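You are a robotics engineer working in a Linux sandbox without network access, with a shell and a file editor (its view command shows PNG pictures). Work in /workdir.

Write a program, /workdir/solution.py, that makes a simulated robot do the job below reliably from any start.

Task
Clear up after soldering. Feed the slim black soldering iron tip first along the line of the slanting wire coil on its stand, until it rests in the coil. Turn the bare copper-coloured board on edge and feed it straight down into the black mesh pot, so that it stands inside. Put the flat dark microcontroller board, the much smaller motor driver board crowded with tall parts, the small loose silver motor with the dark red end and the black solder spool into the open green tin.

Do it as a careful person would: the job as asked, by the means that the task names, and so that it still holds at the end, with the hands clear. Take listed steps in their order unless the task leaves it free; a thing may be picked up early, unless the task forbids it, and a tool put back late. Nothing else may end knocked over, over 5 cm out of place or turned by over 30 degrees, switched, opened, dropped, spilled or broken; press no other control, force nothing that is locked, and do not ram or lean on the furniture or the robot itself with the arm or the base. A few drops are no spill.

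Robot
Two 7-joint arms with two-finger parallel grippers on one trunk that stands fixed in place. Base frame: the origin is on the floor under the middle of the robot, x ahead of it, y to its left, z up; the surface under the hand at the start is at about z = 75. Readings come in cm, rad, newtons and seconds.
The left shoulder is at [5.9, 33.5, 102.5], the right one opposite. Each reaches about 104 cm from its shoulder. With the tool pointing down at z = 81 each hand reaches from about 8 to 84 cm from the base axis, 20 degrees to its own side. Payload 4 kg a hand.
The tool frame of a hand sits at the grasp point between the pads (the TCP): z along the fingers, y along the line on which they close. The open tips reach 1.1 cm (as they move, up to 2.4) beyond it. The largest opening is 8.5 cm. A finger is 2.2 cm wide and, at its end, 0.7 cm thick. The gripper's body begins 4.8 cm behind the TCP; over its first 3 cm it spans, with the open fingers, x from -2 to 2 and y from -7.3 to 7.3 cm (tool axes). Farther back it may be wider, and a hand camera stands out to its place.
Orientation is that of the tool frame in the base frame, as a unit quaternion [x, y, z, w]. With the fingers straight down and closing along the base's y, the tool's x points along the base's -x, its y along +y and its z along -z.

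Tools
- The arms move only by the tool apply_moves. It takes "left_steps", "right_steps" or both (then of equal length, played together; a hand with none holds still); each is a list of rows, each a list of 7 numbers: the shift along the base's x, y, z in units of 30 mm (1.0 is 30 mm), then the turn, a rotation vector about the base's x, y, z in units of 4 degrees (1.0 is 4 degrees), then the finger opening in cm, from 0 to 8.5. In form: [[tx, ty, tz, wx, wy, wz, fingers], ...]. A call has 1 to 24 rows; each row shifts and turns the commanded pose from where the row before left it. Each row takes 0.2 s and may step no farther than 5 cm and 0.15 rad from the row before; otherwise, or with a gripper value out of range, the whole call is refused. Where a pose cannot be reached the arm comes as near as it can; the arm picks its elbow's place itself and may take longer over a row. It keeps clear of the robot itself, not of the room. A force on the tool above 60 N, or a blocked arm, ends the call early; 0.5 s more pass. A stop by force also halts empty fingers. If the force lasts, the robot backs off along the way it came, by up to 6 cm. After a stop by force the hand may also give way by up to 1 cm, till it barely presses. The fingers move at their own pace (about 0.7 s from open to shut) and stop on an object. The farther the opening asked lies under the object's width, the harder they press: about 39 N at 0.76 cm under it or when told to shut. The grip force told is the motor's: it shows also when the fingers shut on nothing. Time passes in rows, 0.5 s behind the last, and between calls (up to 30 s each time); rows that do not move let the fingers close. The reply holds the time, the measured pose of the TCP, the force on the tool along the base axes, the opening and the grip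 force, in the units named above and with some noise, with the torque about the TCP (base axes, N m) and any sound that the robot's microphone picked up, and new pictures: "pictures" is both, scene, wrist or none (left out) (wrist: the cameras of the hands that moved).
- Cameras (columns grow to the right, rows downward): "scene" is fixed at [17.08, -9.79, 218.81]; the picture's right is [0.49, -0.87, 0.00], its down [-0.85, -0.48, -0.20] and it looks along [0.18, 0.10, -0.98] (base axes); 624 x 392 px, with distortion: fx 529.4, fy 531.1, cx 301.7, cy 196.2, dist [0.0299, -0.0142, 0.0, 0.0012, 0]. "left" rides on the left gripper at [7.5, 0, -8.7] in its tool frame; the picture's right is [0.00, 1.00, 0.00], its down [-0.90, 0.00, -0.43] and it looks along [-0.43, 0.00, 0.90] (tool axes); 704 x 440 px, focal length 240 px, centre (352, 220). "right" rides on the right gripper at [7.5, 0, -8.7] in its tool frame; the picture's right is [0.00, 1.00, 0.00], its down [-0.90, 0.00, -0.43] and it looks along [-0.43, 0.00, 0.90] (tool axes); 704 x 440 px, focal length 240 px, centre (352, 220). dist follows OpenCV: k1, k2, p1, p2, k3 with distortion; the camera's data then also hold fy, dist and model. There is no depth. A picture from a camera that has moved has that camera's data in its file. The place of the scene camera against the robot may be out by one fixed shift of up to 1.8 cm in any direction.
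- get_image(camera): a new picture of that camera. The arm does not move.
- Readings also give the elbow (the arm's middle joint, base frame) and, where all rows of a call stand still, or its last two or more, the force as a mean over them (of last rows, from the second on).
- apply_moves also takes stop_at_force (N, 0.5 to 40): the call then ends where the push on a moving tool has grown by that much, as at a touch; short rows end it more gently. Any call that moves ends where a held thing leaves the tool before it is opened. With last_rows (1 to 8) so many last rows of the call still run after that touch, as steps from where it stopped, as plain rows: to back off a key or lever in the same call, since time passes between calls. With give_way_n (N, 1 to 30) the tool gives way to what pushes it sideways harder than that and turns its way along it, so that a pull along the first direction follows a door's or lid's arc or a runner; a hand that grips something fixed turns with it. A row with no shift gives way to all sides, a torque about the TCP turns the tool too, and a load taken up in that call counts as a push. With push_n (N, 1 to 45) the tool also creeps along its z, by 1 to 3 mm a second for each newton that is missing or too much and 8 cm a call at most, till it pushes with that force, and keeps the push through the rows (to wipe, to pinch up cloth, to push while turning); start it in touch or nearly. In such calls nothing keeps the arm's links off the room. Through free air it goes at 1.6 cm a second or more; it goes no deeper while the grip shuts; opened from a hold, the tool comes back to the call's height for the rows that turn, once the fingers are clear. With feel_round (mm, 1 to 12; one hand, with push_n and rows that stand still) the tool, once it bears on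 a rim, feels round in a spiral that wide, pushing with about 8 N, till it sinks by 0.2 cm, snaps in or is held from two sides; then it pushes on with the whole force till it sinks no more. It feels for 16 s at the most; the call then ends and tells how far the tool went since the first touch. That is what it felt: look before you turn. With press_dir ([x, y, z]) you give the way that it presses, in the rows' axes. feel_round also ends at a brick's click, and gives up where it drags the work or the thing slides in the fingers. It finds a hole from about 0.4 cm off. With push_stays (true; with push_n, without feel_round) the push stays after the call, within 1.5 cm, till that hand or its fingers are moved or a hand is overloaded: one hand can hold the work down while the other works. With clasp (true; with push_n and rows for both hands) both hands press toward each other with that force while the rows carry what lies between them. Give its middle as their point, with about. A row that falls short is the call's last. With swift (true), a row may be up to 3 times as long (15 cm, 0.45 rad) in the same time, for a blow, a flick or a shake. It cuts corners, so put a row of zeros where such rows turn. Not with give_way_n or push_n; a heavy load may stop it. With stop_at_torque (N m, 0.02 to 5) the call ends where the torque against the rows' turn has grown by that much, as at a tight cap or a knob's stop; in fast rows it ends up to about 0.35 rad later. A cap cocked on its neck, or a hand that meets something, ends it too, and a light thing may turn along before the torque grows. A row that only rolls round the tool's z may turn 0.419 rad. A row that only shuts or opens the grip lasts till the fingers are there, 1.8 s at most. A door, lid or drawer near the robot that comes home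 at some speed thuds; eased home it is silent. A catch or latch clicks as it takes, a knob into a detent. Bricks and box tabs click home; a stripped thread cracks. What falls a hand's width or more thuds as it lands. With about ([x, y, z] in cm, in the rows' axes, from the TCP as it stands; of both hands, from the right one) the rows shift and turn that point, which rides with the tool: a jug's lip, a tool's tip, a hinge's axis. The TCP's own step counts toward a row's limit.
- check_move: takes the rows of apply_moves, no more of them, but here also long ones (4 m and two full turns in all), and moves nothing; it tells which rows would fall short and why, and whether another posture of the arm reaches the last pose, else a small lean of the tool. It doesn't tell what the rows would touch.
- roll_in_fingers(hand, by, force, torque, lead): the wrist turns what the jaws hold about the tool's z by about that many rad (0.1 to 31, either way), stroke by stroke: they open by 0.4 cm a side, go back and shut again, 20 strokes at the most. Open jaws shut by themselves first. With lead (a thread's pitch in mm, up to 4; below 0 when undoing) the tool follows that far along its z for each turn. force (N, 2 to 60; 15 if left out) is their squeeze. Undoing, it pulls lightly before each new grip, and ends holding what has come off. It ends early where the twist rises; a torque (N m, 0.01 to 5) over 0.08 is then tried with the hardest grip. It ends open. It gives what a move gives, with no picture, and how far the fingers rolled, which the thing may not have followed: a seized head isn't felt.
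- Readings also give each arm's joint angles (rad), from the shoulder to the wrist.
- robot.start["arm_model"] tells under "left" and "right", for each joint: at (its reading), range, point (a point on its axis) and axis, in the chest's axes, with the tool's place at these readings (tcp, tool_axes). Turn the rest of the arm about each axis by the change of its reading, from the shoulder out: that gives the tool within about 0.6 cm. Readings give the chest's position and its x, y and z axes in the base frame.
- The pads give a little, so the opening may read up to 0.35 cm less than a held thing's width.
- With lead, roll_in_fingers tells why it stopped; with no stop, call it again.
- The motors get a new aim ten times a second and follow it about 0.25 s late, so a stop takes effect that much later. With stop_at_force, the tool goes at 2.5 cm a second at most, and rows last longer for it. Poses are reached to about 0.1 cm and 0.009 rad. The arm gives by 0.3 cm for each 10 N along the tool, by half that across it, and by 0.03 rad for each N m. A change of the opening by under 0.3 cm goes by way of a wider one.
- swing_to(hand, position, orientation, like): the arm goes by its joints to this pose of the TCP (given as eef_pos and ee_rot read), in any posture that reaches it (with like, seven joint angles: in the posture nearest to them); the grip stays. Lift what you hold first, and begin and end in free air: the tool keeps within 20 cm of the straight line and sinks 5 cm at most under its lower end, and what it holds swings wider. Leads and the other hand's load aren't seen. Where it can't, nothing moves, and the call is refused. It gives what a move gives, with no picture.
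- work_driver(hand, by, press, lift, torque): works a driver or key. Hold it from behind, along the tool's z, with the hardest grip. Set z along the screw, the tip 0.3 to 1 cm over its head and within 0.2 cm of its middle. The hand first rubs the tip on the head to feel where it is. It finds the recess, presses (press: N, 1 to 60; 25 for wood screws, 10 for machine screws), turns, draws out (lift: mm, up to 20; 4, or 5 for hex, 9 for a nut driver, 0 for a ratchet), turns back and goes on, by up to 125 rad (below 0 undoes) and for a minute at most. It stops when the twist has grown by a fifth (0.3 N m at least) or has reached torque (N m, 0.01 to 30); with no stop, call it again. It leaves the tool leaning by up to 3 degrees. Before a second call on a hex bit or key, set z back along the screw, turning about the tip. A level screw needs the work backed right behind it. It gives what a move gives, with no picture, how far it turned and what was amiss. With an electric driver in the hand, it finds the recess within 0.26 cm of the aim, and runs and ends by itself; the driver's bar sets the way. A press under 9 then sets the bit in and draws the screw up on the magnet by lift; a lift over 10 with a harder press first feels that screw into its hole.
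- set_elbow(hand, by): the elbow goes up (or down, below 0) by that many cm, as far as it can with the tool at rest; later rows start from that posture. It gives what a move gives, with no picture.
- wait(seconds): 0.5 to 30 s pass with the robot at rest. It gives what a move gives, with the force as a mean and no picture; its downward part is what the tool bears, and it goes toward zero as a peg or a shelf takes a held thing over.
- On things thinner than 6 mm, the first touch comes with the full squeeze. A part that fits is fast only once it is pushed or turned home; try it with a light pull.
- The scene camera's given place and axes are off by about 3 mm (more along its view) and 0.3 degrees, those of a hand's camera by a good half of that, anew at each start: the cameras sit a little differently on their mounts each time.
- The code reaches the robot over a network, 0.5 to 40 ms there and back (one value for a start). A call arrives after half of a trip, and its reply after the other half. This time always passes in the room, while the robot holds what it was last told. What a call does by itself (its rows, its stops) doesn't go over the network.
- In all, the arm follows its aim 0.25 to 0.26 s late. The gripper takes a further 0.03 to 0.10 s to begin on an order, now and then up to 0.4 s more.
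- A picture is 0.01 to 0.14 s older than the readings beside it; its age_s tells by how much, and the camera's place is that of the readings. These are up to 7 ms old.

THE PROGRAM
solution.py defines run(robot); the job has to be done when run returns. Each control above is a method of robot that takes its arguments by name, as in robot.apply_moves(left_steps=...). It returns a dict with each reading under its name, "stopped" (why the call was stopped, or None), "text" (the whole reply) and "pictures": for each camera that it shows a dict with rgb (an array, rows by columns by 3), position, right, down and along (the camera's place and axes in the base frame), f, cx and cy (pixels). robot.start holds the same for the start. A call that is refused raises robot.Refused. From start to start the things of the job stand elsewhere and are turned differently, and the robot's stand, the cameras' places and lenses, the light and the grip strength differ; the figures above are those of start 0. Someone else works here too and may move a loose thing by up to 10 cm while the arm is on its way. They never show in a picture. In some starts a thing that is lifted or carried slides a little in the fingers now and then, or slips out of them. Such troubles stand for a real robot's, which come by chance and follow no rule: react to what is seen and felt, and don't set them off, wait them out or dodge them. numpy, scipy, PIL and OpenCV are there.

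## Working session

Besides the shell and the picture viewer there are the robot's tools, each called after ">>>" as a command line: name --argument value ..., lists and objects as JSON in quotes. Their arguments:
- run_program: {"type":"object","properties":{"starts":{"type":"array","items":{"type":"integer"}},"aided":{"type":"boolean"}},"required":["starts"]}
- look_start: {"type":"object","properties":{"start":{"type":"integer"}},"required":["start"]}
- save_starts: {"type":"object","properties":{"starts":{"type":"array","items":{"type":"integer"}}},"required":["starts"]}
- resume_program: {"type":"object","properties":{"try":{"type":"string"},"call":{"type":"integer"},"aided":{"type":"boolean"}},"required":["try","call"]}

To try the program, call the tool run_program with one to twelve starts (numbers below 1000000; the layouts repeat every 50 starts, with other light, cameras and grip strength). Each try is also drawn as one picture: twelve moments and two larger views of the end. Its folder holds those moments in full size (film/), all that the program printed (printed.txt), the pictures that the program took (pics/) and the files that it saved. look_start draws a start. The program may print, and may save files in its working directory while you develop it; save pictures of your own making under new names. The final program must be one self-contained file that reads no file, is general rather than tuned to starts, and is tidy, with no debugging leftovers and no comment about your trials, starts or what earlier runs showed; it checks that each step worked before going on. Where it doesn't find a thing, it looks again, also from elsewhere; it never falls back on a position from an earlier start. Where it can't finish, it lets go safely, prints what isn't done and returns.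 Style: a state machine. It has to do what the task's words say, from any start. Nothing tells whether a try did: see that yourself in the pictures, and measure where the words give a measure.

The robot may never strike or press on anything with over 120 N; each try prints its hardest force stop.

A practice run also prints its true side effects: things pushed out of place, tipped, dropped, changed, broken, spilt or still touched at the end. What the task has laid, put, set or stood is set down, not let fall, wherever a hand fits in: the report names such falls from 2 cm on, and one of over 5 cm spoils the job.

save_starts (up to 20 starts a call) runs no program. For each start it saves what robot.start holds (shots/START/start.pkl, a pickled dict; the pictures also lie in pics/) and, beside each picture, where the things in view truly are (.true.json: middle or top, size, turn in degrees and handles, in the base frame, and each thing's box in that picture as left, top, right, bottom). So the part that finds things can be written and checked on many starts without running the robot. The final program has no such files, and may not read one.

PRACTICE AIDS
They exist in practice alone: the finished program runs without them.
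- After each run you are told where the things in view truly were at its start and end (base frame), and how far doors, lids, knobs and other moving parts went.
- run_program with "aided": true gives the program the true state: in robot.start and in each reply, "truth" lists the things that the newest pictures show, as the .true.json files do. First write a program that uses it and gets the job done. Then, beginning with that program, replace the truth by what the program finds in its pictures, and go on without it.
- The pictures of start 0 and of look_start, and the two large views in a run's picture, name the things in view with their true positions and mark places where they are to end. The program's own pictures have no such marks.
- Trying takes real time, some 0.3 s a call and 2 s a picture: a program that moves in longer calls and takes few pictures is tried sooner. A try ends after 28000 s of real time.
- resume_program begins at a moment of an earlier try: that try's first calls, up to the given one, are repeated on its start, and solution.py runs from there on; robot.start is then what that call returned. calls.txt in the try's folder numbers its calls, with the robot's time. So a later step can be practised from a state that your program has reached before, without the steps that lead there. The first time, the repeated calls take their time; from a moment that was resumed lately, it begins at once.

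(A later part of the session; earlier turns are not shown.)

```bash
cd /workdir; cat src/d_arm.py src/e_world.py
```

```text
# ---------------------------------------------------------------- the hands

class Trouble(Exception):
    """A step went wrong and has to be taken up again."""


class Dropped(Trouble):
    def __init__(self, match):
        super().__init__(f'the {match.model.name} left the fingers')
        self.match = match


def swing_and_azimuth(R):
    """Splits tool axes into the lean from straight down (a rotation vector) and the turn about the vertical."""
    size = np.hypot(R[0, 2], R[1, 2])
    swing = np.array([R[1, 2], -R[0, 2], 0.0]) * np.arctan2(size, -R[2, 2]) / max(size, 1e-9)
    return swing, bearing(cv2.Rodrigues(-swing)[0] @ R[:, 0])


class Hand:
    """One arm with its gripper and camera."""

    def __init__(self, robot, side, readings):
        self.robot, self.side, self.readings = robot, side, readings
        self.sign = 1 if side == 'left' else -1
        self.shoulder = np.array([5.9, 33.5 * self.sign, 102.5])
        self.home = Pose(np.array([40.0, 42.0 * self.sign, 106.0]), pointing_down(0))
        self.aim = 8.5                          # the opening last asked for
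        self.load = None
        self.mount = Pose(np.zeros(3))
        self.bench_colour = np.full(3, 40.0)

    @property
    def pose(self):
        return Pose(np.array(self.readings[f'{self.side}_eef_pos'], float),
                    Rotation.from_quat(self.readings[f'{self.side}_ee_rot']).as_matrix())

    @property
    def width(self):
        return float(np.clip(self.readings[f'{self.side}_grip_width'], 0, 8.5))

    def outward(self, pose):
        """From the shoulder to the wrist."""
        return pose.back(31).p - self.shoulder

    def azimuth(self, pose):
        """The camera side's azimuth, counted so that it never passes the wrist's stop."""
        arm = bearing(self.outward(pose))
        return arm + wrap(swing_and_azimuth(pose.R)[1] - arm)

    def strain(self, pose):
        """How near a pose lies to the arm's limits; infinite beyond them."""
        arm = self.outward(pose)
        span = np.linalg.norm(arm)
        twist = abs(self.azimuth(pose) - bearing(arm))
        if not 25 < span < 71.5 or twist > 150:
            return np.inf
        dip = np.degrees(np.arccos((span ** 2 + 31.4 ** 2 - 42.1 ** 2) / (2 * span * 31.4)))
        forearm = turn([-arm[1], arm[0], 0], dip) @ arm / span
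        bend = np.degrees(np.arccos(np.clip(forearm @ pose.R[:, 2], -1, 1)))
        if bend > 110:
            return np.inf
        return float(ramp(span, 65, 71.5) + ramp(twist, 90, 150) + ramp(bend, 95, 110) + ramp(bend, 20, 0))

    def between(self, a, b, step, angle, eased=False):
        """Poses from a to b, no farther apart than this step and angle."""
        swings = [swing_and_azimuth(pose.R)[0] for pose in (a, b)]
        first, last = self.azimuth(a), self.azimuth(b)
        total = np.degrees(np.linalg.norm(swings[1] - swings[0])) + abs(last - first)
        count = max(np.linalg.norm(b.p - a.p) / step, total / angle, 1e-3)
        shares = np.linspace(0, 1, int(np.ceil(count * (1.5 if eased else 1))) + 1)[1:]
        if eased:
            shares = shares ** 2 * (3 - 2 * shares)
        return [Pose(a.p + (b.p - a.p) * t, cv2.Rodrigues(swings[0] * (1 - t) + swings[1] * t)[0]
                     @ pointing_down(first + (last - first) * t)) for t in shares]

    def rows(self, poses):
        chain = [self.pose, *poses]
        return [[*map(float, (b.p - a.p) / 3), *map(float, np.degrees(Rotation.from_matrix(b.R @ a.R.T).as_rotvec()) / 4),
                 float(self.aim)] for a, b in zip(chain, chain[1:])]

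    def can_follow(self, waypoints):
        """Asks the robot whether the arm gets through these poses."""
        chain = [self.pose, *waypoints]
        poses = [p for a, b in zip(chain, chain[1:]) for p in self.between(a, b, 40, 50)]
        try:
            reply = self.robot.check_move(**{f'{self.side}_steps': self.rows(poses[:24])})
        except self.robot.Refused:
            return False
        return not reply.get(f'{self.side} hand would fall short')

    def play(self, rows, guard=None):
        """Plays rows; tells whether the guard force ended them."""
        for first in range(0, len(rows), 24):
            options = {'stop_at_force': guard} if guard else {}
            reply = self.robot.apply_moves(**{f'{self.side}_steps': rows[first:first + 24]}, **options)
            self.readings.update(reply)
            stopped = reply['stopped'] or ''
            if self.load and ('held thing left' in stopped or self.width < max(self.load.width - 0.55, 0.06)):
                load, self.load = self.load, None
                raise Dropped(Match(load.model, self.pose @ load.pose, 0.0))
            if stopped and guard:
                return True
            if stopped:
                raise Trouble(f'the {self.side} arm was stopped')
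        return False

    def move(self, *waypoints):
        """Goes through free air."""
        chain = [self.pose, *waypoints]
        step, angle = (3.0, 7.0) if self.load else (4.5, 8.0)
        self.play(self.rows([p for a, b in zip(chain, chain[1:]) for p in self.between(a, b, step, angle, eased=True)]))
        distance, angle = self.pose.gap(chain[-1])
        if distance > 1.2 or angle > 5:
            raise Trouble(f'the {self.side} arm fell short')

    def settle(self, goal, tolerance=0.08):
        """Takes out the small error that a move leaves."""
        for _ in range(3):
            distance, angle = self.pose.gap(goal)
            if distance > tolerance or angle > 5 * tolerance:
                self.play(self.rows([*self.between(self.pose, goal, 1.0, 3.0), goal]))

    def creep(self, goal, step, guard):
        """Goes slowly and stops at a touch; tells whether it did."""
        return self.play(self.rows([*self.between(self.pose, goal, step, 2.0), goal]), guard)

    def fingers(self, opening):
        self.aim = float(np.clip(opening, 0, 8.5))
        self.play(self.rows([self.pose] * 3))

    def let_go(self, spare):
        self.load = None
        self.fingers(self.width + spare)

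    def look(self):
        picture = self.robot.get_image(camera=self.side)['pictures'][self.side]
        return View(picture, self.mount, self.bench_colour, self.width, self.load)


# ---------------------------------------------------------------- what is known, and planning

PARTS = ('controller', 'driver', 'motor', 'spool')
HOVER = 10.0                                    # a grasp begins this far back along the fingers
CARRY = BENCH + 6.0                             # height of a carried thing's underside
RELEASE = 0.6                                   # how far the fingers open to let a thing go
SLOTS = {'controller': (-4.2, 0.0), 'driver': (2.2, 3.3), 'motor': (5.8, 1.8), 'spool': (3.2, -3.3)}


def models_of(name):
    return [model for model in MODELS if model.name == name]


def crowding(room):
    """What it costs to pass something this closely."""
    return np.where(room < 0.1, np.inf, 2.5 * np.maximum(0.0, 1.3 - room) ** 2)


def coil_pose(stand, out=0.0, roll=0.0):
    """The iron on the coil's line, with its tip `out` short of the seat."""
    top = turn(COIL_AXIS, roll) @ np.cross(COIL_AXIS, [0, 1, 0])
    R = np.column_stack([-COIL_AXIS, np.cross(top, -COIL_AXIS), top])
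    return stand @ Pose(COIL_SEAT + out * COIL_AXIS - R @ IRON_TIP, R)


def load_of(match, grasp):
    return Load(match.model, grasp.tool.inverse(), grasp.width)


class World:
    """Where the things are thought to be, and what the hands can do among them."""

    def __init__(self):
        self.things = {}                        # name -> Match
        self.clutter = np.zeros((0, 3))         # points on everything else that rises from the bench
        self.free_spots = np.zeros((0, 2))      # bare places on the bench

    def obstacles(self, without=(), extra=()):
        return Obstacles([m for name, m in self.things.items() if name not in without] + list(extra), self.clutter)

    def in_tin(self, point):
        tin = self.things.get('tin')
        return bool(tin) and bool(np.all(abs(tin.pose.local(point)[:2]) < np.array(tin.model.size[:2]) / 2 - 0.5))

    def floor_at(self, name, point):
        return TIN_FLOOR if name != 'tin' and self.in_tin(point) else BENCH

    def seated_iron(self):
        return Match(models_of('iron')[0], coil_pose(self.things['stand'].pose), 1.0)

    def unclaimed(self, name):
        """Tells the places that no other small thing takes up."""
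        def allowed(xs, ys):
            free = np.ones(xs.shape, bool)
            for other, match in self.things.items():
                if other != name and other in (*PARTS, 'stand') and name in PARTS:
                    free &= np.hypot(xs - match.pose.p[0], ys - match.pose.p[1]) > 0.45 * min(match.model.size[:2]) + 0.8
            return free
        return allowed

    def spot(self, name, views, around, radius):
        """The best match for a thing within this radius, in any of its resting positions."""
        matches = []
        unclaimed = self.unclaimed(name)
        half = radius + max(model.radius for model in models_of(name)) + 1.5
        evidence = Evidence(views, (*(around[:2] - half), *(around[:2] + half)), 14 if radius < 5 else 8)
        for model in models_of(name):
            for match in evidence.search(model, self.floor_at(name, around), 1, lambda xs, ys: unclaimed(xs, ys)
                                         & (np.hypot(xs - around[0], ys - around[1]) < radius)):
                floor = self.floor_at(name, match.pose.p)
                matches.append(evidence.polish(model, *match.pose.p[:2], match.pose.yaw, floor))
        return max((m for m in matches if m.seen > 0.45), key=lambda m: m.score / m.model.sure, default=None)

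    def update(self, match):
        """Takes a new sighting; tells how far the thing is from where it was thought to be."""
        old = self.things.get(match.model.name)
        if old is None or old.model is not match.model:
            self.things[match.model.name] = match
            return np.inf
        turned = wrap(match.pose.yaw - old.pose.yaw, match.model.period) if match.model.period else 0.0
        pose = standing(*match.pose.p[:2], old.pose.yaw + turned, match.pose.p[2])
        self.things[match.model.name] = replace(match, pose=pose)
        return float(np.linalg.norm(pose.p - old.pose.p) + abs(np.radians(turned)) * max(match.model.size) / 2)

    def map_clutter(self, views, evidence):
        """Notes what else is on the bench, and where it is bare."""
        cloud = stereo_points(views)
        plane = evidence.plane(BENCH + 0.3)
        rows, cols = np.nonzero(np.hypot(plane['edge'], plane['edge45']) > 0.45)
        litter = np.column_stack([evidence.grid.xs[cols], evidence.grid.ys[rows], np.full(len(rows), BENCH)])
        for match in self.things.values():
            cloud = cloud[solid_distance(match.model, match.pose.local(cloud)) > 2.0]
            litter = litter[solid_distance(match.model, match.pose.local(litter)) > 2.0]
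        self.clutter = cloud
        among = cv2.convexHull(np.array([m.pose.p[:2] for m in self.things.values()], np.float32))
        spots = np.array([s for s in itertools.product(np.arange(36.0, 72, 2), np.arange(-30.0, 45, 2))
                          if cv2.pointPolygonTest(among, s, True) > 1.0]).reshape(-1, 2)
        self.free_spots = spots[cKDTree(litter[:, :2]).query_ball_point(spots, 4.5, return_length=True) < 12]

    def route(self, hand, goal):
        """Waypoints that bring the hand to the goal clear of everything, or None."""
        start, obstacles = hand.pose, self.obstacles()
        opening = hand.load.width if hand.load else max(hand.width, hand.aim)
        ends = [(pose, obstacles.room(pose, opening, hand.load) - 0.1) for pose in (start, goal)]
        floor = min(BENCH + 4, *(lowest_point(pose, opening, hand.load) for pose in (start, goal))) - 0.4

        def passable(pose, margin):
            needed = min(margin, *(room + 0.2 * (pose.gap(end) @ np.array([1, 0.15])) for end, room in ends))
            return lowest_point(pose, opening, hand.load) > floor and obstacles.room(pose, opening, hand.load) >= needed

        def at(pose, z):
            return pose.shifted((z - pose.p[2]) * UP)

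        top = max(start.p[2], goal.p[2])
        detours = [[], [Pose(start.p, goal.R)], [Pose(goal.p, start.R)]]
        for z in top + np.array([0.0, 3, 6, 10, 15]):
            detours += [[at(start, z)], [at(goal, z)], [at(start, z), at(goal, z)]]
        for x, y, z in itertools.product((42, 52), hand.sign * np.array([8, 20, 34]), (top, top + 5, top + 11)):
            hub = np.array([x, y, z], float)
            detours += [[Pose(hub, start.R)], [Pose(hub, goal.R)], [Pose(hub, start.R), Pose(hub, goal.R)],
                        [start.back(6), Pose(hub, start.R), Pose(hub, goal.R), goal.back(6)]]

        def effort(vias):
            chain = [start, *vias, goal]
            rise = max(pose.p[2] for pose in chain) - top
            return sum(a.gap(b)[0] + 1 for a, b in zip(chain, chain[1:])) + (3 * rise if hand.load else 0)

        detours = sorted((v for v in detours if all(np.isfinite(hand.strain(pose)) for pose in v)), key=effort)
        checks = 0
        for margin, vias in itertools.product((2.0, 0.9), detours):
            chain = [start, *vias, goal]
            if all(passable(pose, margin) for a, b in zip(chain, chain[1:]) for pose in hand.between(a, b, 1.2, 5)):
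                if hand.can_follow(chain[1:]):
                    return chain[1:]
                checks += 1
                if checks > 10:
                    break
        return None

    def look_poses(self, hand, point, distance, azimuth):
        """Poses that put a point in the clear part of the picture, the best first."""
        obstacles, options = self.obstacles(), []
        for offset, pitch, extra in itertools.product((0, 25, -25, 50, -50, 90, -90), (0, 15, -15, 30, 45), (0, 5, 12)):
            R = pointing_down(azimuth + offset, pitch)
            pose = Pose(point - R @ (CAMERA.p + (distance + extra) * unit([-0.16, 0, 1])), R)
            options.append((abs(offset) / 50 + abs(pitch) / 25 + extra / 6 + hand.strain(pose), pose))
        return (pose for _, pose in by_cost(options)
                if obstacles.room(pose, 8.5, hand.load) > 2.0 and lowest_point(pose, 0.0, hand.load) > CARRY - 0.1)

    @staticmethod
    def lift(obstacles, tool, load, height):
        """The roomier way to raise a thing by this much: straight up or along the fingers."""
        ways = [UP, tool.R[:, 2] / tool.R[2, 2]]
        rooms = [min(obstacles.room(tool.shifted(way * h), load.width, load) for h in np.linspace(1, height, 4)) for way in ways]
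        best = int(rooms[1] > rooms[0] + 0.2)
        return tool.shifted(ways[best] * height), rooms[best]

    @staticmethod
    def picks(hands, match, obstacles):
        """The ways in which these hands can take a thing, as (cost, (hand, grasp)), the best first."""
        def strain(way):
            hand, grasp = way
            tool = match.pose @ grasp.tool
            return hand.strain(tool) + hand.strain(tool.back(HOVER)) + (0.5 if hand.side == 'right' else 0)

        def tightness(way):
            tool, opening = match.pose @ way[1].tool, way[1].opening
            cost = crowding(obstacles.room(tool.back(HOVER), opening) - 0.7)
            return cost + crowding(min(obstacles.room(tool.back(d), opening) for d in (0, 1.5, 3, 6)))

        ways = by_cost((grasp.cost, (hand, grasp)) for hand in hands for grasp in GRASPS[match.model.name])
        return cheapest_first(cheapest_first(ways, strain), tightness)

    @staticmethod
    def place_cost(hand, load, place, obstacles):
        """What it takes to lower a load straight down to this place and open the fingers."""
        tool = place @ load.pose.inverse()
        cost = hand.strain(tool) + hand.strain(tool.back(HOVER))
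        if np.isinf(cost):
            return cost
        rooms = [obstacles.room(tool.shifted(h * UP), min(load.width + RELEASE, 8.5), load) for h in (0, 2, 4, 6)]
        return cost + 0.1 * crowding(min(rooms))

    def tin_place(self, hand, load):
        """The best free place in the tin for a load, as (cost, pose), or None."""
        tin, obstacles = self.things['tin'].pose, self.obstacles(without=[load.model.name])
        grid, levels = Grid(-24, -22, 24, 22, 5), np.arange(0, 9, 0.25)
        gaps = obstacles.gaps(tin, grid, levels)
        spots = np.mgrid[-6.4:6.5:0.2, -4.4:4.5:0.2].reshape(2, -1).T
        spots = spots[np.argsort(np.linalg.norm(spots - SLOTS[load.model.name], axis=1))]
        strides = np.array([1, grid.shape[1], grid.shape[0] * grid.shape[1]])
        starts = np.round((spots - grid.origin) * grid.per_cm).astype(int) @ strides[:2]
        body = np.vstack([SURFACES[load.model], load.pose.local(finger_points(round(min(load.width + RELEASE, 8.5), 1)))])
        options = []
        for rise, yaw in itertools.product((0, 1.5), range(0, 360, 15 if load.model.round else 45)):
            if rise and not yaw and options:
                break
            lying = standing(0, 0, yaw, TIN_FLOOR - BENCH + rise)
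            cells = np.floor(lying.apply(body) * (grid.per_cm, grid.per_cm, 4) + (0.5, 0.5, 0)).astype(int)
            offsets = np.unique(cells[(cells[:, 2] >= 0) & (cells[:, 2] < len(levels))] @ strides)
            open_spots = np.flatnonzero(gaps.ravel()[starts[:, None] + offsets[::12]].min(axis=1) > 0.1)[:600]
            rooms = gaps.ravel()[starts[open_spots, None] + offsets].min(axis=1)
            costs = np.linalg.norm(spots[open_spots] - SLOTS[load.model.name], axis=1) + 0.8 * crowding(rooms) + 3 * rise
            options += by_cost((costs[k], tin @ lying.shifted([*spots[open_spots[k]], 0])) for k in np.argsort(costs)[:3])
        return next(cheapest_first(by_cost(options), lambda place: self.place_cost(hand, load, place, obstacles)), None)

    def bench_places(self, hand, load, near):
        """Bare places on the bench for a load, well away from the other things, the best first."""
        name = load.model.name
        obstacles = self.obstacles(without=[name], extra=[self.seated_iron()] if name != 'iron' and 'stand' in self.things else [])
        gaps = cKDTree(obstacles.points[obstacles.points[:, 2] < BENCH + 14, :2]).query(self.free_spots)[0]
        gaps = gaps - np.hypot(*load.model.size[:2]) / 2
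        ranks = np.linalg.norm(self.free_spots - near[:2], axis=1) / 10 + np.maximum(4 - gaps, 0)
        for k in np.argsort(ranks):
            if gaps[k] > -1.5:
                places = [standing(*self.free_spots[k], yaw) for yaw in range(0, 360, 30)]
                turns = by_cost((hand.pose.gap(place @ load.pose.inverse())[1] / 180, place) for place in places)
                options = cheapest_first(turns, lambda place: 3 * self.place_cost(hand, load, place, obstacles))
                yield from (place for cost, place in itertools.islice(options, 6) if cost < 3.5)

    def feed_cost(self, hand, load, roll):
        """What it takes to feed the iron into the coil, with the hand rolled about the coil's line."""
        obstacles, stand = self.obstacles(without=['iron', 'stand']), self.things['stand'].pose
        tools = [coil_pose(stand, out, roll) @ load.pose.inverse() for out in (0, 2, 5, 8)]
        room = min(obstacles.room(tool, 2.4, load) for tool in [*tools, tools[0].back(4)])
        return abs(roll) / 25 + crowding(room) + sum(hand.strain(tool) for tool in tools) / 2


def hand_over_poses(centre, swing, load, overlap):
    """Both hands' poses with the board between them, its free end raised toward the right."""
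    board = load.pose
    end = -np.sign(board.R[:, 1] @ -UP)         # the end that points away from the giving hand's wrist
    toward = turn(UP, swing) @ np.array([0, -np.cos(np.radians(40)), np.sin(np.radians(40))])
    across = unit(np.cross(end * toward, UP))
    R = np.column_stack([across, end * toward, np.cross(across, end * toward)])
    giver = Pose(centre, R) @ board.inverse()
    return giver, taking_pose(giver @ board, end, overlap)


def taking_pose(board, end, overlap):
    """The pose that takes one end of the board by its faces."""
    z = -end * board.R[:, 1]
    x = board.R[:, 0] * np.sign(board.R[0, 0])
    return Pose(board.apply([0, 0, 0.08]) - z * (3.3 - overlap + tip_reach(0.16)), np.column_stack([x, np.cross(z, x), z]))
```

```bash
cd /workdir; sed -n 1,300p src/f_job.py
```

```text
# ---------------------------------------------------------------- the job

STEPS = ('iron', 'board', *PARTS)
TRIES = 7                                       # setbacks after which a step is given up
OVERLAP = 1.25                                  # how far the pads reach over the board's faces
SURVEY_ROWS = ((45, 116, 12, (49, 38, 27, 16, 5)),          # camera x, z, pitch and the stops in y
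               (56, 116, 14, (0.5, 10.5, 21.5, 32.5, 43.5, 53)),
               (64, 119, 22, (49, 38, 27, 16, 5)))


class Job:
    """The state machine: each state is a method that does its part and returns the next state."""

    def __init__(self, robot):
        readings = dict(robot.start)
        self.robot = robot
        self.hands = self.left, self.right = Hand(robot, 'left', readings), Hand(robot, 'right', readings)
        self.world = World()
        self.done = set()
        self.setbacks = dict.fromkeys(('survey', *STEPS), 0)
        self.step = 'survey'                    # the step that is under way
        self.subject = None                     # the thing that is being moved for it
        self.hand = self.left                   # the hand that moves it
        self.lost = None                        # where a thing was when it left the fingers
        self.set_aside = set()
        self.final_checks = 0

    def run(self, state=None):
        state = state or self.survey
        while state:
            try:
                state = state()
            except (Trouble, self.robot.Refused) as trouble:
                print(f'{self.step}: {trouble}')
                self.setbacks[self.step] += 1
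                if isinstance(trouble, Dropped):
                    self.lost = trouble.match
                state = self.recover if self.setbacks[self.step] < TRIES + 3 else self.finish

    # ------------------------------------------------------------ moving and looking

    def other(self, hand):
        return self.right if hand is self.left else self.left

    def travel(self, hand, goal):
        route = self.world.route(hand, goal)
        if route is None:
            raise Trouble(f'no clear way for the {hand.side} hand')
        hand.move(*route)

    def park(self, hand):
        if hand.pose.gap(hand.home)[0] > 2:
            self.travel(hand, hand.home)

    def begin(self, hand):
        """Gives the bench to one hand."""
        self.park(self.other(hand))
        self.hand = hand

    def look_at(self, hand, point, distance, azimuth):
        for pose in itertools.islice(self.world.look_poses(hand, point, distance, azimuth), 4):
            route = self.world.route(hand, pose)
            if route:
                hand.move(*route)
                return hand.look()
        raise Trouble(f'the {hand.side} hand finds no place to look from')

    def inspect(self, hand, match, azimuths=None):
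        """Close pictures of the place where a thing should be."""
        rise, distance = {'tin': (2, 25), 'pot': (9.8, 18), 'iron': (0, 22)}.get(match.model.name, (1, 20))
        point = np.array([*match.pose.p[:2], BENCH + rise])
        return [self.look_at(hand, point, distance, azimuth) for azimuth in azimuths or [hand.azimuth(hand.pose)]]

    def scan(self, hand, stops):
        """Pictures from high above, where nothing is in the way."""
        views = []
        for x, y, z, pitch in stops:
            R = pointing_down(0, pitch)
            pose = Pose(np.array([x, y, z], float) - R @ CAMERA.p, R)
            if views:
                hand.move(pose)
            else:
                self.travel(hand, pose)
            views.append(hand.look())
        return views

    def scan_bench(self):
        views = {}
        for hand in self.hands:
            self.begin(hand)
            views[hand] = self.scan(hand, [(x, y * hand.sign, z, pitch) for x, z, pitch, ys in SURVEY_ROWS for y in ys])
        return views

    def verify(self, name, evidence, hand=None):
        """Goes through the likely places of a thing, and looks closely at each until it is found."""
        candidates = [m for model in models_of(name) for m in evidence.search(model, count=3, allowed=self.world.unclaimed(name))]
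        for candidate in sorted(candidates, key=lambda m: -m.score / m.model.sure)[:4]:
            if candidate.score < 0.6 * candidate.model.sure:
                break
            looker = hand or (self.left if candidate.pose.p[1] > -12 else self.right)
            self.begin(looker)
            self.world.things[name] = candidate
            if any(self.world.look_poses(looker, candidate.pose.p, 20, 0)):
                match = self.world.spot(name, self.inspect(looker, candidate, (-35, 35)), candidate.pose.p, 3)
                if match and match.sure:
                    self.world.things[name] = match
                    return True
            del self.world.things[name]
        return False

    def seek(self, name, around, hand):
        """Looks for a thing that isn't where it was: round that place, then over the whole bench."""
        x, y = np.clip(around[0], 48, 62), np.clip(around[1] * hand.sign, -4, 42) * hand.sign
        self.begin(hand)
        views = self.scan(hand, [(x - 4, y - 8, 116, 12), (x - 4, y + 8, 116, 12), (x + 2, y, 117, 20)])
        area = (*np.maximum(around[:2] - 25, WORK_AREA[:2]), *np.minimum(around[:2] + 25, WORK_AREA[2:]))
        if self.verify(name, Evidence(views, area, 6), hand if hand.load else None):
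            return
        if not hand.load and self.verify(name, Evidence(sum(self.scan_bench().values(), []), WORK_AREA, 6)):
            return
        raise Trouble(f'the {name} is not to be found')

    def follow(self, hand, name, views):
        """Finds a thing again in new pictures; tells how far it is from where it was thought to be."""
        around = self.world.things[name].pose.p
        for radius in (2.5, 14):
            match = self.world.spot(name, views, around, radius)
            if match and match.sure:
                return self.world.update(match)
        hand.move(hand.pose.back(3))
        self.seek(name, around, hand)
        self.begin(hand)
        return np.inf

    def locate(self, hand, name, azimuths=None):
        """Looks closely at a thing until it is found where it was expected."""
        for _ in range(4):
            if self.follow(hand, name, self.inspect(hand, self.world.things[name], azimuths)) < 1.5:
                return self.world.things[name]
        raise Trouble(f'the {name} is not to be pinned down')

    def in_place(self, hand, name, view):
        """Whether a thing still shows where it was, if only in part."""
        match = self.world.things[name]
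        x, y, z = match.pose.p
        half = match.model.radius + 2
        again = Evidence([view], (x - half, y - half, x + half, y + half), 12).polish(match.model, x, y, match.pose.yaw, z)
        turned = np.radians(wrap(again.pose.yaw - match.pose.yaw)) * match.model.radius if match.model.period else 0
        return again.score > 0.8 * match.model.sure and np.hypot(again.pose.gap(match.pose)[0], turned) < 0.45

    # ------------------------------------------------------------ picking up and setting down

    def pick(self, hand, name, choose, height):
        """Takes a thing with the grasp that `choose` names for its place, and lifts it."""
        self.begin(hand)
        for _ in range(5):
            grasp = choose()
            hand.aim = grasp.opening
            self.travel(hand, (self.world.things[name].pose @ grasp.tool).back(HOVER))
            if self.follow(hand, name, [hand.look()]) > 0.8:
                continue
            hand.move((self.world.things[name].pose @ grasp.tool).back(4.5))
            if self.follow(hand, name, [hand.look()]) < 0.6:
                break
        else:
            raise Trouble(f'the {name} does not stay put')
        match = self.world.things[name]
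        tool = match.pose @ grasp.tool
        hand.settle(tool.back(4.5))
        blocked = hand.creep(tool.back(0.7), 0.5, 3.0)
        if not blocked:
            hand.settle(tool.back(0.7))
            hand.creep(tool.back(-0.4 if name == 'board' else 0), 0.1, 2.0)
        if blocked or hand.pose.p[2] > tool.p[2] + 0.45:
            raise Trouble(f'the fingers met something beside the {name}')
        hand.fingers(max(grasp.width - 0.8, 0))
        if abs(hand.width - grasp.width + 0.05) > 0.5:
            hand.fingers(grasp.opening)
            raise Trouble(f'the fingers missed the {name}')
        tool = hand.pose
        held = tool @ grasp.tool.inverse()
        offset = match.pose.p - held.p
        held = standing(*(held.p + offset - tool.R[:, 1] * (offset @ tool.R[:, 1]))[:2], held.yaw, match.pose.p[2])
        hand.load = Load(match.model, tool.inverse() @ held, hand.width)
        del self.world.things[name]
        lifted = self.world.lift(self.world.obstacles(), tool, hand.load, height)[0]
        hand.play(hand.rows(hand.between(tool, lifted, 1.0, 5, eased=True)))

    def set_down(self, hand, place):
        """Lowers the load onto a place from above it, lets go and draws back."""
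        load = hand.load
        tool = place @ load.pose.inverse()
        hand.settle(tool.shifted((hand.pose.p[2] - tool.p[2]) * UP))
        hand.creep(tool.shifted(1.0 * UP), 0.5, 2.5) or hand.creep(tool.shifted(-0.8 * UP), 0.15, 2.0)
        if hand.pose.p[2] > tool.p[2] + 1.3:
            raise Trouble(f'the {load.model.name} met something on its way down')
        hand.let_go(RELEASE)
        self.world.things[load.model.name] = Match(load.model, place, 1.0)
        self.withdraw(hand, HOVER)

    def withdraw(self, hand, distance):
        """Takes the hand out from among the things, along the fingers or straight up."""
        obstacles, tool = self.world.obstacles(), hand.pose
        ways = [-tool.R[:, 2], UP]
        rooms = [sum(min(obstacles.room(tool.shifted(way * d), hand.width, hand.load), 1) for d in np.linspace(0.5, distance, 10))
                 - 5 * np.isinf(hand.strain(tool.shifted(way * distance))) for way in ways]
        way = ways[int(rooms[1] > rooms[0] + 0.3)]
        hand.play(hand.rows(hand.between(tool, tool.shifted(way * distance), 1.5, 5, eased=True)))

    def above(self, hand, place):
        return (place @ hand.load.pose.inverse()).shifted((CARRY - place.p[2]) * UP)

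    # ------------------------------------------------------------ ways to do each step

    def ways(self, match, hands, obstacles):
        """The ways to take a thing on to its goal, as (cost, (hand, grasp)), the best first."""
        world, name, judged = self.world, match.model.name, {}

        def onward(way):
            hand, grasp = way
            load = load_of(match, grasp)
            if name == 'iron':
                return min(world.feed_cost(hand, load, roll) for roll in (0, 15, -15))
            if name == 'board':
                return 0.0 if grasp.width < 6 else np.inf
            kind = hand.side, round(grasp.width, 1), *np.round(grasp.tool.R[2], 2)
            if kind not in judged:
                judged[kind] = world.tin_place(hand, load) if 'tin' in world.things else (0.0,)
            return max(judged[kind][0] - 2.5, 0.0) if judged[kind] else np.inf

        hands = [hand for hand in hands if name in PARTS or hand is self.left]
        return cheapest_first(itertools.islice(world.picks(hands, match, obstacles), 60), onward)

    def best_way(self, name, hands):
        """The best way to take a thing to its goal now, as (cost, (hand, grasp)), or None."""
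        return next(self.ways(self.world.things[name], hands, self.world.obstacles(without=[name])), None)

    def chooser(self, name, hand):
        def choose():
            way = self.best_way(name, [hand])
            if way is None:
                raise Trouble(f'the {name} has gone where the {hand.side} hand cannot take it')
            return way[1][1]
        return choose

    def shut_in_by_iron(self):
        """A thing that could hardly be taken once the iron's handle stands out over it."""
        for name in STEPS[1:]:
            match = self.world.things.get(name)
            if match and name not in self.set_aside and match.pose.gap(self.world.things['stand'].pose)[0] < 16:
                later = self.world.obstacles(without=STEPS, extra=[self.world.seated_iron()])
                costs = [next(self.world.picks(self.hands, match, obstacles), (np.inf,))[0]
                         for obstacles in (self.world.obstacles(without=[name]), later)]
                if costs[1] > max(costs[0] + 1.5, 3.0):
                    return name
        return None

    # ------------------------------------------------------------ states

    def survey(self):
        """Finds the things and the clutter round them, and how the cameras sit."""
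        for hand in self.hands:
            hand.aim = 0.3
            hand.move(hand.pose.shifted(max(0, hand.home.p[2] - hand.pose.p[2]) * UP), hand.home)
        views = self.scan_bench()
        for hand in self.hands:
            hand.bench_colour = bench_colour(views[hand])
            for view in views[hand]:
                view.correct(hand.mount, hand.bench_colour)
        everything = sum(views.values(), [])
        evidence = Evidence(everything, WORK_AREA, 6)
        self.world = World()
        names = ('tin', 'pot', 'stand', 'board', 'iron', 'motor', 'spool', 'controller', 'driver')
        for name in names:
            match = evidence.search(models_of(name)[0], allowed=self.world.unclaimed(name))[0]
            if match.score > 0.6 * match.model.sure:
                self.world.things[name] = match
        self.world.map_clutter(everything, evidence)
        for hand, name in ((self.right, 'board'), (self.left, 'stand')):
            if name in self.world.things:
                self.calibrate(hand, self.world.things[name].pose.p)
                for view in views[hand]:
                    view.correct(hand.mount, hand.bench_colour)
        evidence = Evidence(everything, WORK_AREA, 6)
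        for name in names:
            match = self.world.things.pop(name, None)
            if match and match.sure:
                self.world.things[name] = evidence.polish(match.model, *match.pose.p[:2], match.pose.yaw, BENCH)
            else:
                self.verify(name, evidence)
        return self.choose

    def calibrate(self, hand, point):
        self.begin(hand)
        views = [self.look_at(hand, point, distance, azimuth - 20 * hand.sign)
                 for distance, azimuth in ((27, -70), (20, -20), (27, 30), (20, 90))]
        mount, matched = calibrate(views, point)
        if matched > 30:
            hand.mount = mount
```

```bash
cd /workdir; sed -n 300,560p src/f_job.py; cat src/z_dev.py tools/res.py tools/dat.py tools/ed.py dev/x_coil.py dev/quiet.py
```

```text
            hand.mount = mount

    def choose(self):
        """Takes up the first step that is still open, or what has to be moved for it."""
        things = self.world.things
        waiting = [s for s in STEPS if s not in self.done and self.setbacks[s] < TRIES]
        if not waiting:
            return self.final_check
        self.step = self.subject = waiting[0]
        for name in (self.step, {'iron': 'stand', 'board': 'pot'}.get(self.step, 'tin')):
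            if name not in things and not self.verify(name, Evidence(sum(self.scan_bench().values(), []), WORK_AREA, 6)):
                self.setbacks[self.step] += 2
                raise Trouble(f'the {name} is not to be found')
        if self.step == 'iron':
            self.subject = self.shut_in_by_iron()
            if self.subject:
                return self.move_aside
        for name in waiting if self.step in PARTS else waiting[:1]:
            way = self.best_way(name, self.hands) if name in things else None
            if way and way[0] < 6 + self.setbacks[self.step]:
                self.step, self.subject, self.hand = name, name, way[1][0]
                return {'iron': self.take_iron, 'board': self.take_board}.get(name, self.take_part)
        match = things[self.step]
        neighbours = sorted((n for n in waiting[1:] if n in things and things[n].pose.gap(match.pose)[0] < 13),
                            key=lambda n: things[n].pose.gap(match.pose)[0])
        for name in (self.step, *neighbours):
            if name not in self.set_aside and self.aside_way(name, self.hands):
                self.subject = name
                return self.move_aside
        self.set_aside.clear()
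        raise Trouble('no grasp has room')

    def aside_way(self, name, hands):
        """How to put a thing where the left hand takes it with ease, as (hand, grasp, place), or None."""
        match = self.world.things[name]

        obstacles = self.world.obstacles(without=[name])

        def handy(place):
            picks = self.world.picks([self.left], replace(match, pose=place), obstacles)
            return any(name != 'board' or grasp.width < 6 for _, (_, grasp) in itertools.takewhile(lambda way: way[0] < 1.5, picks))

        for _, (hand, grasp) in itertools.islice(self.world.picks(hands, match, obstacles), 4):
            places = itertools.islice(self.world.bench_places(hand, load_of(match, grasp), match.pose.p), 100)
            place = next(filter(handy, places), None)
            if place:
                return hand, grasp, place
        return None

    def move_aside(self):
        """Puts a thing on a bare place of the bench, to clear the way or to pass it across."""
        name = self.subject
        self.set_aside.add(name)
        way = self.aside_way(name, self.hands)
        if way is None:
            return self.choose
        hand, place = way[0], None

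        def choose():
            nonlocal place
            again = self.aside_way(name, [hand])
            if again is None:
                raise Trouble(f'the {name} has gone where the {hand.side} hand cannot take it')
            place = again[2]
            return again[1]

        self.pick(hand, name, choose, CARRY - BENCH)
        self.travel(hand, self.above(hand, place))
        self.set_down(hand, place)
        self.locate(hand, name)
        return self.choose

    def take_iron(self):
        self.begin(self.left)
        self.locate(self.left, 'stand', (-60, 0, 60))
        self.pick(self.left, 'iron', self.chooser('iron', self.left), 3.0)
        return self.feed_iron

    def feed_iron(self):
        hand = self.left
        for _ in range(4):
            stand = self.world.things['stand'].pose
            roll = min((0, 15, -15, 30, -30), key=lambda r: self.world.feed_cost(hand, hand.load, r))

            def tool(out):
                return coil_pose(stand, out, roll) @ hand.load.pose.inverse()

            self.travel(hand, tool(COIL_LENGTH + 2.0))
            hand.settle(tool(COIL_LENGTH + 1.2), 0.05)
            hand.look()
            hand.creep(tool(-0.5), 0.2, 2.0)
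            hand.look()
            if (hand.pose.p - tool(0).p) @ stand.R @ COIL_AXIS < 0.8:
                hand.let_go(1.2)
                self.world.things['iron'] = self.world.seated_iron()
                hand.play(hand.rows(hand.between(hand.pose, hand.pose.back(7), 1.2, 5, eased=True)))
                return self.check_iron
            hand.play(hand.rows(hand.between(hand.pose, tool(COIL_LENGTH + 2.0), 0.6, 5)))
            self.locate(hand, 'stand', (45, 110))
        raise Trouble('the iron does not go into the coil')

    def check_iron(self):
        self.left.look()
        self.inspect(self.left, self.world.things['stand'], (20,))
        self.done.add('iron')
        return self.choose

    def take_board(self):
        self.pick(self.left, 'board', self.chooser('board', self.left), 3.0)
        return self.hand_over

    def hand_over(self):
        """Passes the board to the right hand, which takes it by its faces and so can stand it on edge."""
        left, right, obstacles = self.left, self.right, self.world.obstacles()
        options = []
        for spot, z, swing in itertools.product(self.world.free_spots[::2], (81.5, 84, 87, 91), (0, 20, -20)):
            giver, taker = hand_over_poses(np.array([*spot, z]), swing, left.load, OVERLAP)
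            cost = (z - 81) / 3 + abs(swing) / 40 + giver.gap(left.pose)[0] / 30 + left.strain(giver) + right.strain(taker) \
                + left.strain(giver.back(6)) + right.strain(taker.back(7))
            options.append((cost, giver, taker))
        for cost, giver, taker in sorted(options, key=lambda o: o[0]):
            if np.isfinite(cost) and lowest_point(giver, 6.5, left.load) > BENCH + 1.5 \
                    and min(obstacles.room(giver.back(d), 6.5, left.load) for d in (0, 6)) > 2.5 \
                    and min(obstacles.room(taker.back(d), 2.0) for d in (0, 7)) > 2.5:
                break
        else:
            raise Trouble('no room to hand the board over')
        right.aim = 2.0
        self.travel(right, taker.back(14))
        self.travel(left, giver)
        view = left.look()
        model = left.load.model
        left.load, score = Sight(view, (left.pose @ left.load.pose).p).in_grip(left.pose, left.load, model.marks)
        if score < model.sure:
            raise Trouble('the board does not show between the fingers')
        board = left.pose @ left.load.pose
        taker = taking_pose(board, np.sign(board.R[2, 1]), OVERLAP)
        right.move(taker.back(3))
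        right.settle(taker.back(3))
        right.look()
        if right.creep(taker, 0.5, 3.0):
            raise Trouble('the right hand met the board')
        right.settle(taker)
        right.fingers(0)
        if right.width < 0.08:
            right.fingers(2.0)
            raise Trouble('the right hand missed the board')
        right.load = Load(model, right.pose.inverse() @ board, right.width)
        left.let_go(1.5)
        left.play(left.rows(left.between(left.pose, left.pose.back(6), 1.5, 5, eased=True)))
        left.look()
        self.begin(right)
        return self.feed_board

    def feed_board(self):
        hand = self.right
        below = (hand.load.pose.apply(corners(bounds(hand.load.model))))[:, 2].max()
        for _ in range(4):
            pot = self.world.things['pot']
            obstacles = self.world.obstacles(without=['pot'])
            middle = hand.load.pose.p[0]

            def tool(azimuth, height):
                R = pointing_down(azimuth)
                return Pose(np.array([*pot.pose.p[:2], height + below]) - R[:, 0] * middle * 0.5, R)

            rim = BENCH + pot.model.size[2]
            azimuth = min(range(-120, 151, 15), key=lambda a: abs(a) / 90 + hand.strain(tool(a, POT_FLOOR))
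                          + hand.strain(tool(a, rim + 1.5)) + crowding(obstacles.room(tool(a, POT_FLOOR), 0.8) - 0.5))
            self.travel(hand, tool(azimuth, rim + 1.5))
            if self.follow(hand, 'pot', [hand.look()]) < 0.8:
                break
        else:
            raise Trouble('the pot does not stay put')
        pot = self.world.things['pot']
        hand.settle(tool(azimuth, rim + 1.0))
        if not hand.creep(tool(azimuth, POT_FLOOR + 2.5), 0.5, 2.0):
            hand.settle(tool(azimuth, POT_FLOOR + 2.5))
            hand.creep(tool(azimuth, POT_FLOOR - 0.6), 0.15, 2.0)
        if hand.pose.p[2] - below > POT_FLOOR + 1.5:
            raise Trouble('the board met something on its way into the pot')
        hand.let_go(0.5)
        hand.play(hand.rows(hand.between(hand.pose, hand.pose.back(9), 1.0, 5, eased=True)))
        return self.check_board

    def check_board(self):
        self.right.look()
        self.done.add('board')
        return self.choose

    def take_part(self):
        hand, name = self.hand, self.subject
        self.pick(hand, name, self.chooser(name, hand), CARRY - BENCH)
        return self.place_part

    def place_part(self):
        hand = self.hand
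        for _ in range(4):
            found = self.world.tin_place(hand, hand.load)
            if found is None:
                raise Trouble(f'no place in the tin suits this hold on the {self.subject}')
            self.travel(hand, self.above(hand, found[1]))
            if self.in_place(hand, 'tin', hand.look()):
                self.set_down(hand, found[1])
                return self.check_part
            self.locate(hand, 'tin')
        raise Trouble('the tin does not stay put')

    def check_part(self):
        views = self.inspect(self.hand, self.world.things['tin'])
        self.follow(self.hand, 'tin', views)
        self.follow(self.hand, self.subject, views)
        if not self.world.in_tin(self.world.things[self.subject].pose.p):
            raise Trouble('it does not lie in the tin')
        self.done.add(self.subject)
        return self.choose

    def recover(self):
        """Draws the hands back, puts down what they hold and finds what was dropped."""
        for hand in self.hands:
            if lowest_point(hand.pose, hand.width, hand.load) < CARRY - 0.5:
                self.withdraw(hand, 6)
        for hand in self.hands:
            if hand.load:
                self.put_down(hand)
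        if self.lost:
            name, place = self.lost.model.name, self.lost.pose.p
            self.lost = None
            self.set_aside.discard(name)
            self.seek(name, place, self.hand)
        return self.survey if self.step == 'survey' else self.choose

    def put_down(self, hand):
        self.begin(hand)
        place = next(self.world.bench_places(hand, hand.load, hand.pose.p), None)
        if place is None:
            raise Trouble('no place to put the load down')
        self.travel(hand, self.above(hand, place))
        self.set_down(hand, place)

    def final_check(self):
        return self.finish

    def finish(self):
        for hand in self.hands:
            try:
                self.park(hand)
            except (Trouble, self.robot.Refused) as trouble:
                print(trouble)
        left_over = [step for step in STEPS if step not in self.done]
        print('Not done: ' + ', '.join(left_over) if left_over else 'All done.')


def run(robot):
    Job(robot).run()


# ---- development tracing
import pickle, time, traceback, functools
TR={'tin':'battery tin','board':'copper perfboard','pot':'pen pot','stand':'iron stand','iron':'cordless soldering iron','controller':'microcontroller board','driver':'motor driver board','motor':'small brushed motor','spool':'solder spool'}
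RESUME=None
def pm(m): return m and (MODELS.index(m.model),m.pose.p,m.pose.R)
def snapshot(j):
    return dict(things={k:pm(m) for k,m in j.world.things.items()},clutter=j.world.clutter,spots=j.world.free_spots,done=set(j.done),step=j.step,subject=j.subject,hand=j.hand.side,
      hands={h.side:dict(mount=(h.mount.p,h.mount.R),colour=h.bench_colour,aim=h.aim,load=h.load and (*pm(h.load),h.load.width)) for h in j.hands})
def restore(j,s):
    j.world.things={k:Match(MODELS[v[0]],Pose(v[1],v[2]),1.0) for k,v in s['things'].items()}; j.world.clutter=s['clutter'].astype(float); j.world.free_spots=s['spots']
    j.done=s['done']; j.step=s['step']; j.subject=s['subject']; j.hand=getattr(j,s['hand'])
    for h in j.hands:
        d=s['hands'][h.side]; h.mount=Pose(*d['mount']); h.bench_colour=d['colour']; h.aim=d['aim']; l=d['load']; h.load=l and Load(MODELS[l[0]],Pose(l[1],l[2]),l[3])
class Spy:
    def __init__(s,robot):
        s.r=robot; s.start=robot.start; s.Refused=robot.Refused; s.log=[]; s.snaps={}; s.n=RESUME[0] if RESUME else 0; s.files=0; s.truth={}; s.last=robot.start; s.state=''; s.job=None; s.note(robot.start); s.t0=time.process_time()
    def note(s,rep):
        for x in rep.get('truth') or []:
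            k=x['name']+('_top' if 'top' in x else ''); o=s.truth.get(k)
            if o and k in TR.values() and 'centre' in x and np.linalg.norm(np.subtract(o['centre'],x['centre']))>0.25 and x['centre'][2]<82 and not any(h.load and TR[h.load.model.name]==k for h in s.job.hands): print('   TRUTH',k,o['centre'],'->',x['centre'],x['yaw'],x.get('tilt'))
            s.truth[k]=x
        if 'clock' in rep: s.last=rep
        return rep
    def apply_moves(s,**k):
        s.n+=1; rep=s.note(s.r.apply_moves(**k)); h='left' if 'left_steps' in k else 'right'
        if rep['stopped']: print(f"   [{s.n}] {rep['clock']} {h} {rep['stopped'][:60]} p{rep[h+'_eef_pos']} F{rep[h+'_contact_force']} w{rep[h+'_grip_width']}")
        for w in ('thud','click','crack','sound','heard'):
            if w in rep['text']: i=rep['text'].index(w); print('   SOUND',rep['text'][max(0,i-30):i+60].replace('\n',' ')); break
        return rep
    def check_move(s,**k):
        s.n+=1; rep=s.r.check_move(**k)
        if 'short' in rep['text']: print(f'   [{s.n}] check',rep['text'][:170])
        return rep
    def get_image(s,camera):
        s.n+=1; rep=s.note(s.r.get_image(camera=camera)); pic=dict(rep['pictures'][camera]); pic['png']=cv2.imencode('.png',pic.pop('rgb'))[1]
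        h=s.job.left if camera=='left' else s.job.right
        s.log.append(dict(tag=s.state,n=s.n,cam=camera,pic=pic,truth=dict(s.truth),width=h.width,tool=(h.pose.p,h.pose.R),mount=(h.mount.p,h.mount.R),colour=h.bench_colour,subject=s.job.subject,
            load=h.load and (MODELS.index(h.load.model),h.load.pose.p,h.load.pose.R,h.load.width),things={k:(MODELS.index(m.model),m.pose.p,m.pose.R) for k,m in s.job.world.things.items()}))
        if len(s.log)>=70: s.flush()
        return rep
    def flush(s):
        pickle.dump(s.log,open(f'log{s.files:02d}.pkl','wb')); s.files+=1; s.log=[]
def trace(spy):
    def state(n):
        f=getattr(Job,n)
        def g(self):
            spy.snaps[spy.n]=(n,snapshot(self)); spy.state=n; print(f'[{spy.n}] {n} {self.step}/{self.subject} t={spy.last["clock"]} cpu={time.process_time()-spy.t0:.0f}'); return f(self)
        setattr(Job,n,g)
    for n in 'survey move_aside take_iron feed_iron check_iron take_board hand_over feed_board check_board take_part place_part check_part recover final_check finish'.split(): state(n)
    def show(m):
        if m is None: return 'None'
        t=spy.truth.get(TR[m.model.name]); e=''
        if t and spy.start.get('truth'): e=f" err {(m.pose.p[:2]-t['centre'][:2]).round(2)} {wrap(m.pose.yaw-t['yaw']-90*(m.model.name=='iron'),m.model.period or 1):.1f}"
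        return f'{m.model.name}#{MODELS.index(m.model)} {m.score:.2f} seen {m.seen:.2f} {m.pose.p.round(2)} {m.pose.yaw:.0f}{e}'
    def after(cls,n,say):
        f=getattr(cls,n)
        def g(*a,**k):
            r=f(*a,**k); say(r,*a); return r
        setattr(cls,n,g)
    after(World,'spot',lambda r,w,name,views,around,radius: print(f'   [{spy.n}] spot r{radius} v{len(views)}',show(r)))
    def mapped(r,w,*a):
        for m in w.things.values(): print('   survey',show(m))
        pickle.dump((w.clutter,w.free_spots),open('clutter.pkl','wb')); print('   clutter',len(w.clutter),'spots',len(w.free_spots))
    after(World,'map_clutter',mapped)
    after(Job,'calibrate',lambda r,j,h,p: print('   mount',h.side,h.mount.p.round(2),np.degrees(Rotation.from_matrix(h.mount.R).as_rotvec()).round(2)))
    after(Job,'in_place',lambda r,j,h,n,v: print(f'   [{spy.n}] in_place',n,r))
    after(Hand,'fingers',lambda r,h,o: print(f"   [{spy.n}] fingers {h.side} {o:.2f} w{h.width} g{spy.last[h.side+'_grip_force']} F{spy.last[h.side+'_contact_force']} p{h.pose.p} z{h.pose.R[:,2].round(2)} az{h.azimuth(h.pose):.0f}"))
    after(Sight,'in_grip',lambda r,s,tool,load,marks: print(f'   [{spy.n}] in_grip {r[1]:.2f} moved',(r[0].pose.p-load.pose.p).round(2),round(r[0].pose.gap(load.pose)[1],1)))
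def run(robot):
    spy=Spy(robot); trace(spy); job=spy.job=Job(spy)
    try:
        if RESUME:
            restore(job,pickle.loads(RESUME[2])); job.run(getattr(job,RESUME[1]))
        else: job.run()
    except Exception: traceback.print_exc(); print(traceback.format_exc())
    spy.flush(); pickle.dump(spy.snaps,open("snaps.pkl","wb"))
    for k in TR.values():
        t=spy.truth.get(k)
        if t and k in (TR['iron'],TR['board']): print('END',k,t['centre'],t['yaw'],t.get('tilt'))
    print('setbacks',{k:v for k,v in job.setbacks.items() if v},'done',len(job.done),'\n'+'.\n'*0)
# python3 -m tools.res RUN CALL [STATE] [EXTRA.py]: build solution.py for resuming
import sys,pickle,os,glob,subprocess,numpy as np
run,call=sys.argv[1],int(sys.argv[2]); state=sys.argv[3] if len(sys.argv)>3 and sys.argv[3]!='-' else None
if os.path.exists(run+'/snaps.pkl'):
    n,s=pickle.load(open(run+'/snaps.pkl','rb'))[call]; state=state or n
else:
    L=[e for f in sorted(glob.glob(run+'/log*.pkl')) for e in pickle.load(open(f,'rb'))]
    e=[x for x in L if x['n']>call][0]; cl,sp=pickle.load(open(run+'/clutter.pkl','rb')); hands={}
    for side in('left','right'):
        x=[x for x in L if x['cam']==side][-1]; ld=e['load'] if e['cam']==side else None
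        hands[side]=dict(mount=x['mount'],colour=x['colour'],load=ld,aim=max(0,ld[3]-1.2) if ld else 3.0)
    s=dict(things=e['things'],clutter=cl,spots=sp,done=set(),step=e['subject'],subject=e['subject'],hand=e['cam'],hands=hands)
s['clutter']=s['clutter'].astype(np.float16)
subprocess.run('./build.sh',check=True)
with open('solution.py','a') as f:
    f.write(f'\nRESUME=({call},{state!r},{pickle.dumps(s)!r})\n')
    for x in sys.argv[4:]: f.write(open(x).read())
print('resume',run,call,state)
import pickle,cv2,numpy as np,glob
from tools.mont import mont,save
def log(run):
    L=[]
    for f in sorted(glob.glob(f'/workdir/runs/{run}/log*.pkl')): L+=pickle.load(open(f,'rb'))
    for s in L: s['pic']['rgb']=cv2.imdecode(s['pic'].pop('png'),1)
    return L
def tag(im,t):
    im=im.copy(); cv2.putText(im,t,(4,14),0,0.45,(255,255,0)); return im

def sub(path, old, new):
    path='/workdir/src/'+path
    s=open(path).read(); assert s.count(old)==1, (path, old[:60], s.count(old)); open(path,'w').write(s.replace(old,new))
def between(path, a, b, new):
    path='/workdir/src/'+path
    s=open(path).read(); assert s.count(a)==1,(path,a,s.count(a)); i=s.index(a); j=s.index(b,i+1) if b else len(s); open(path,'w').write(s[:i]+new+s[j:])
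def x(self):
    hand=self.left; stand=standing(57,-8,-90); T=self.robot.truth; rng=np.random.default_rng(1)
    def tool(out,a=0,b=0):
        c=coil_pose(stand,out,0); return c.shifted(c.R[:,1]*a+c.R[:,2]*b)@hand.load.pose.inverse()
    def rel():
        c=hand.pose@hand.load.pose; d=(c.apply([3.5,0,0.6])-coil_pose(stand,0,0).apply([3.5,0,0.6]))@coil_pose(stand,0,0).R
        return np.array([d[1],d[2],-d[0]]).round(2)
    self.travel(hand,tool(COIL_LENGTH+2)); z=[0]*6+[hand.aim]
    for name,rows in (('still',[z]*2),('still8',[z]*8),('wiggle',[[0.1]+z[1:],[-0.1]+z[1:],z]),('far',[[0,0,1]+z[3:],[0,0,-1]+z[3:],z])):
        P=[]
        for k in range(7): hand.play(rows); P.append(hand.pose.p)
        print(name,np.round(100*(P-tool(COIL_LENGTH+2).p)).astype(int).T.tolist())
    hand.settle(tool(COIL_LENGTH+1.2),0.05)
    hand.creep(tool(3.6),0.2,2.0)
    pattern=[(0,0),*circle(0.1,0.1),*circle(0.2,0.1),*circle(0.3,0.1)]
    for trial in range(7):
        e=rng.normal(0,0.09,2); s0=T['iron stand']['centre'][:2]; o=''
        for n,(a,b) in enumerate(pattern+e):
            j=hand.play(hand.rows([tool(3.3,a,b+0.07)]*2+[tool(3.3-t,a,b+0.07-0.22*t) for t in np.arange(0.1,0.75,0.1)]+[tool(2.6,a,b-0.08)]),1.5)
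            r=rel()
            if not j:
                j=hand.creep(tool(1.5,a,b),0.2,3.0)
                if not j: break
                o+=' false'
        t=T['iron stand']; print('TRIAL',e.round(2),n+1,r,rel(),s0,t['centre'][:2],t['yaw'],T['cordless soldering iron']['tilt'],hand.width,o)
        hand.play(hand.rows(hand.between(hand.pose,hand.pose.shifted(stand.R@COIL_AXIS*(3.6-rel()[2])),0.3,3)))
        t=T['iron stand']; stand=standing(*t['centre'][:2],t['yaw'])
    return None
Job.x=x
_run=run
def run(robot):
    import io,contextlib
    b=io.StringIO()
    with contextlib.redirect_stdout(b): _run(robot)
    print('\n'.join(l for l in b.getvalue().split('\n') if 'stopped in' not in l and 'TRUTH' not in l))
```

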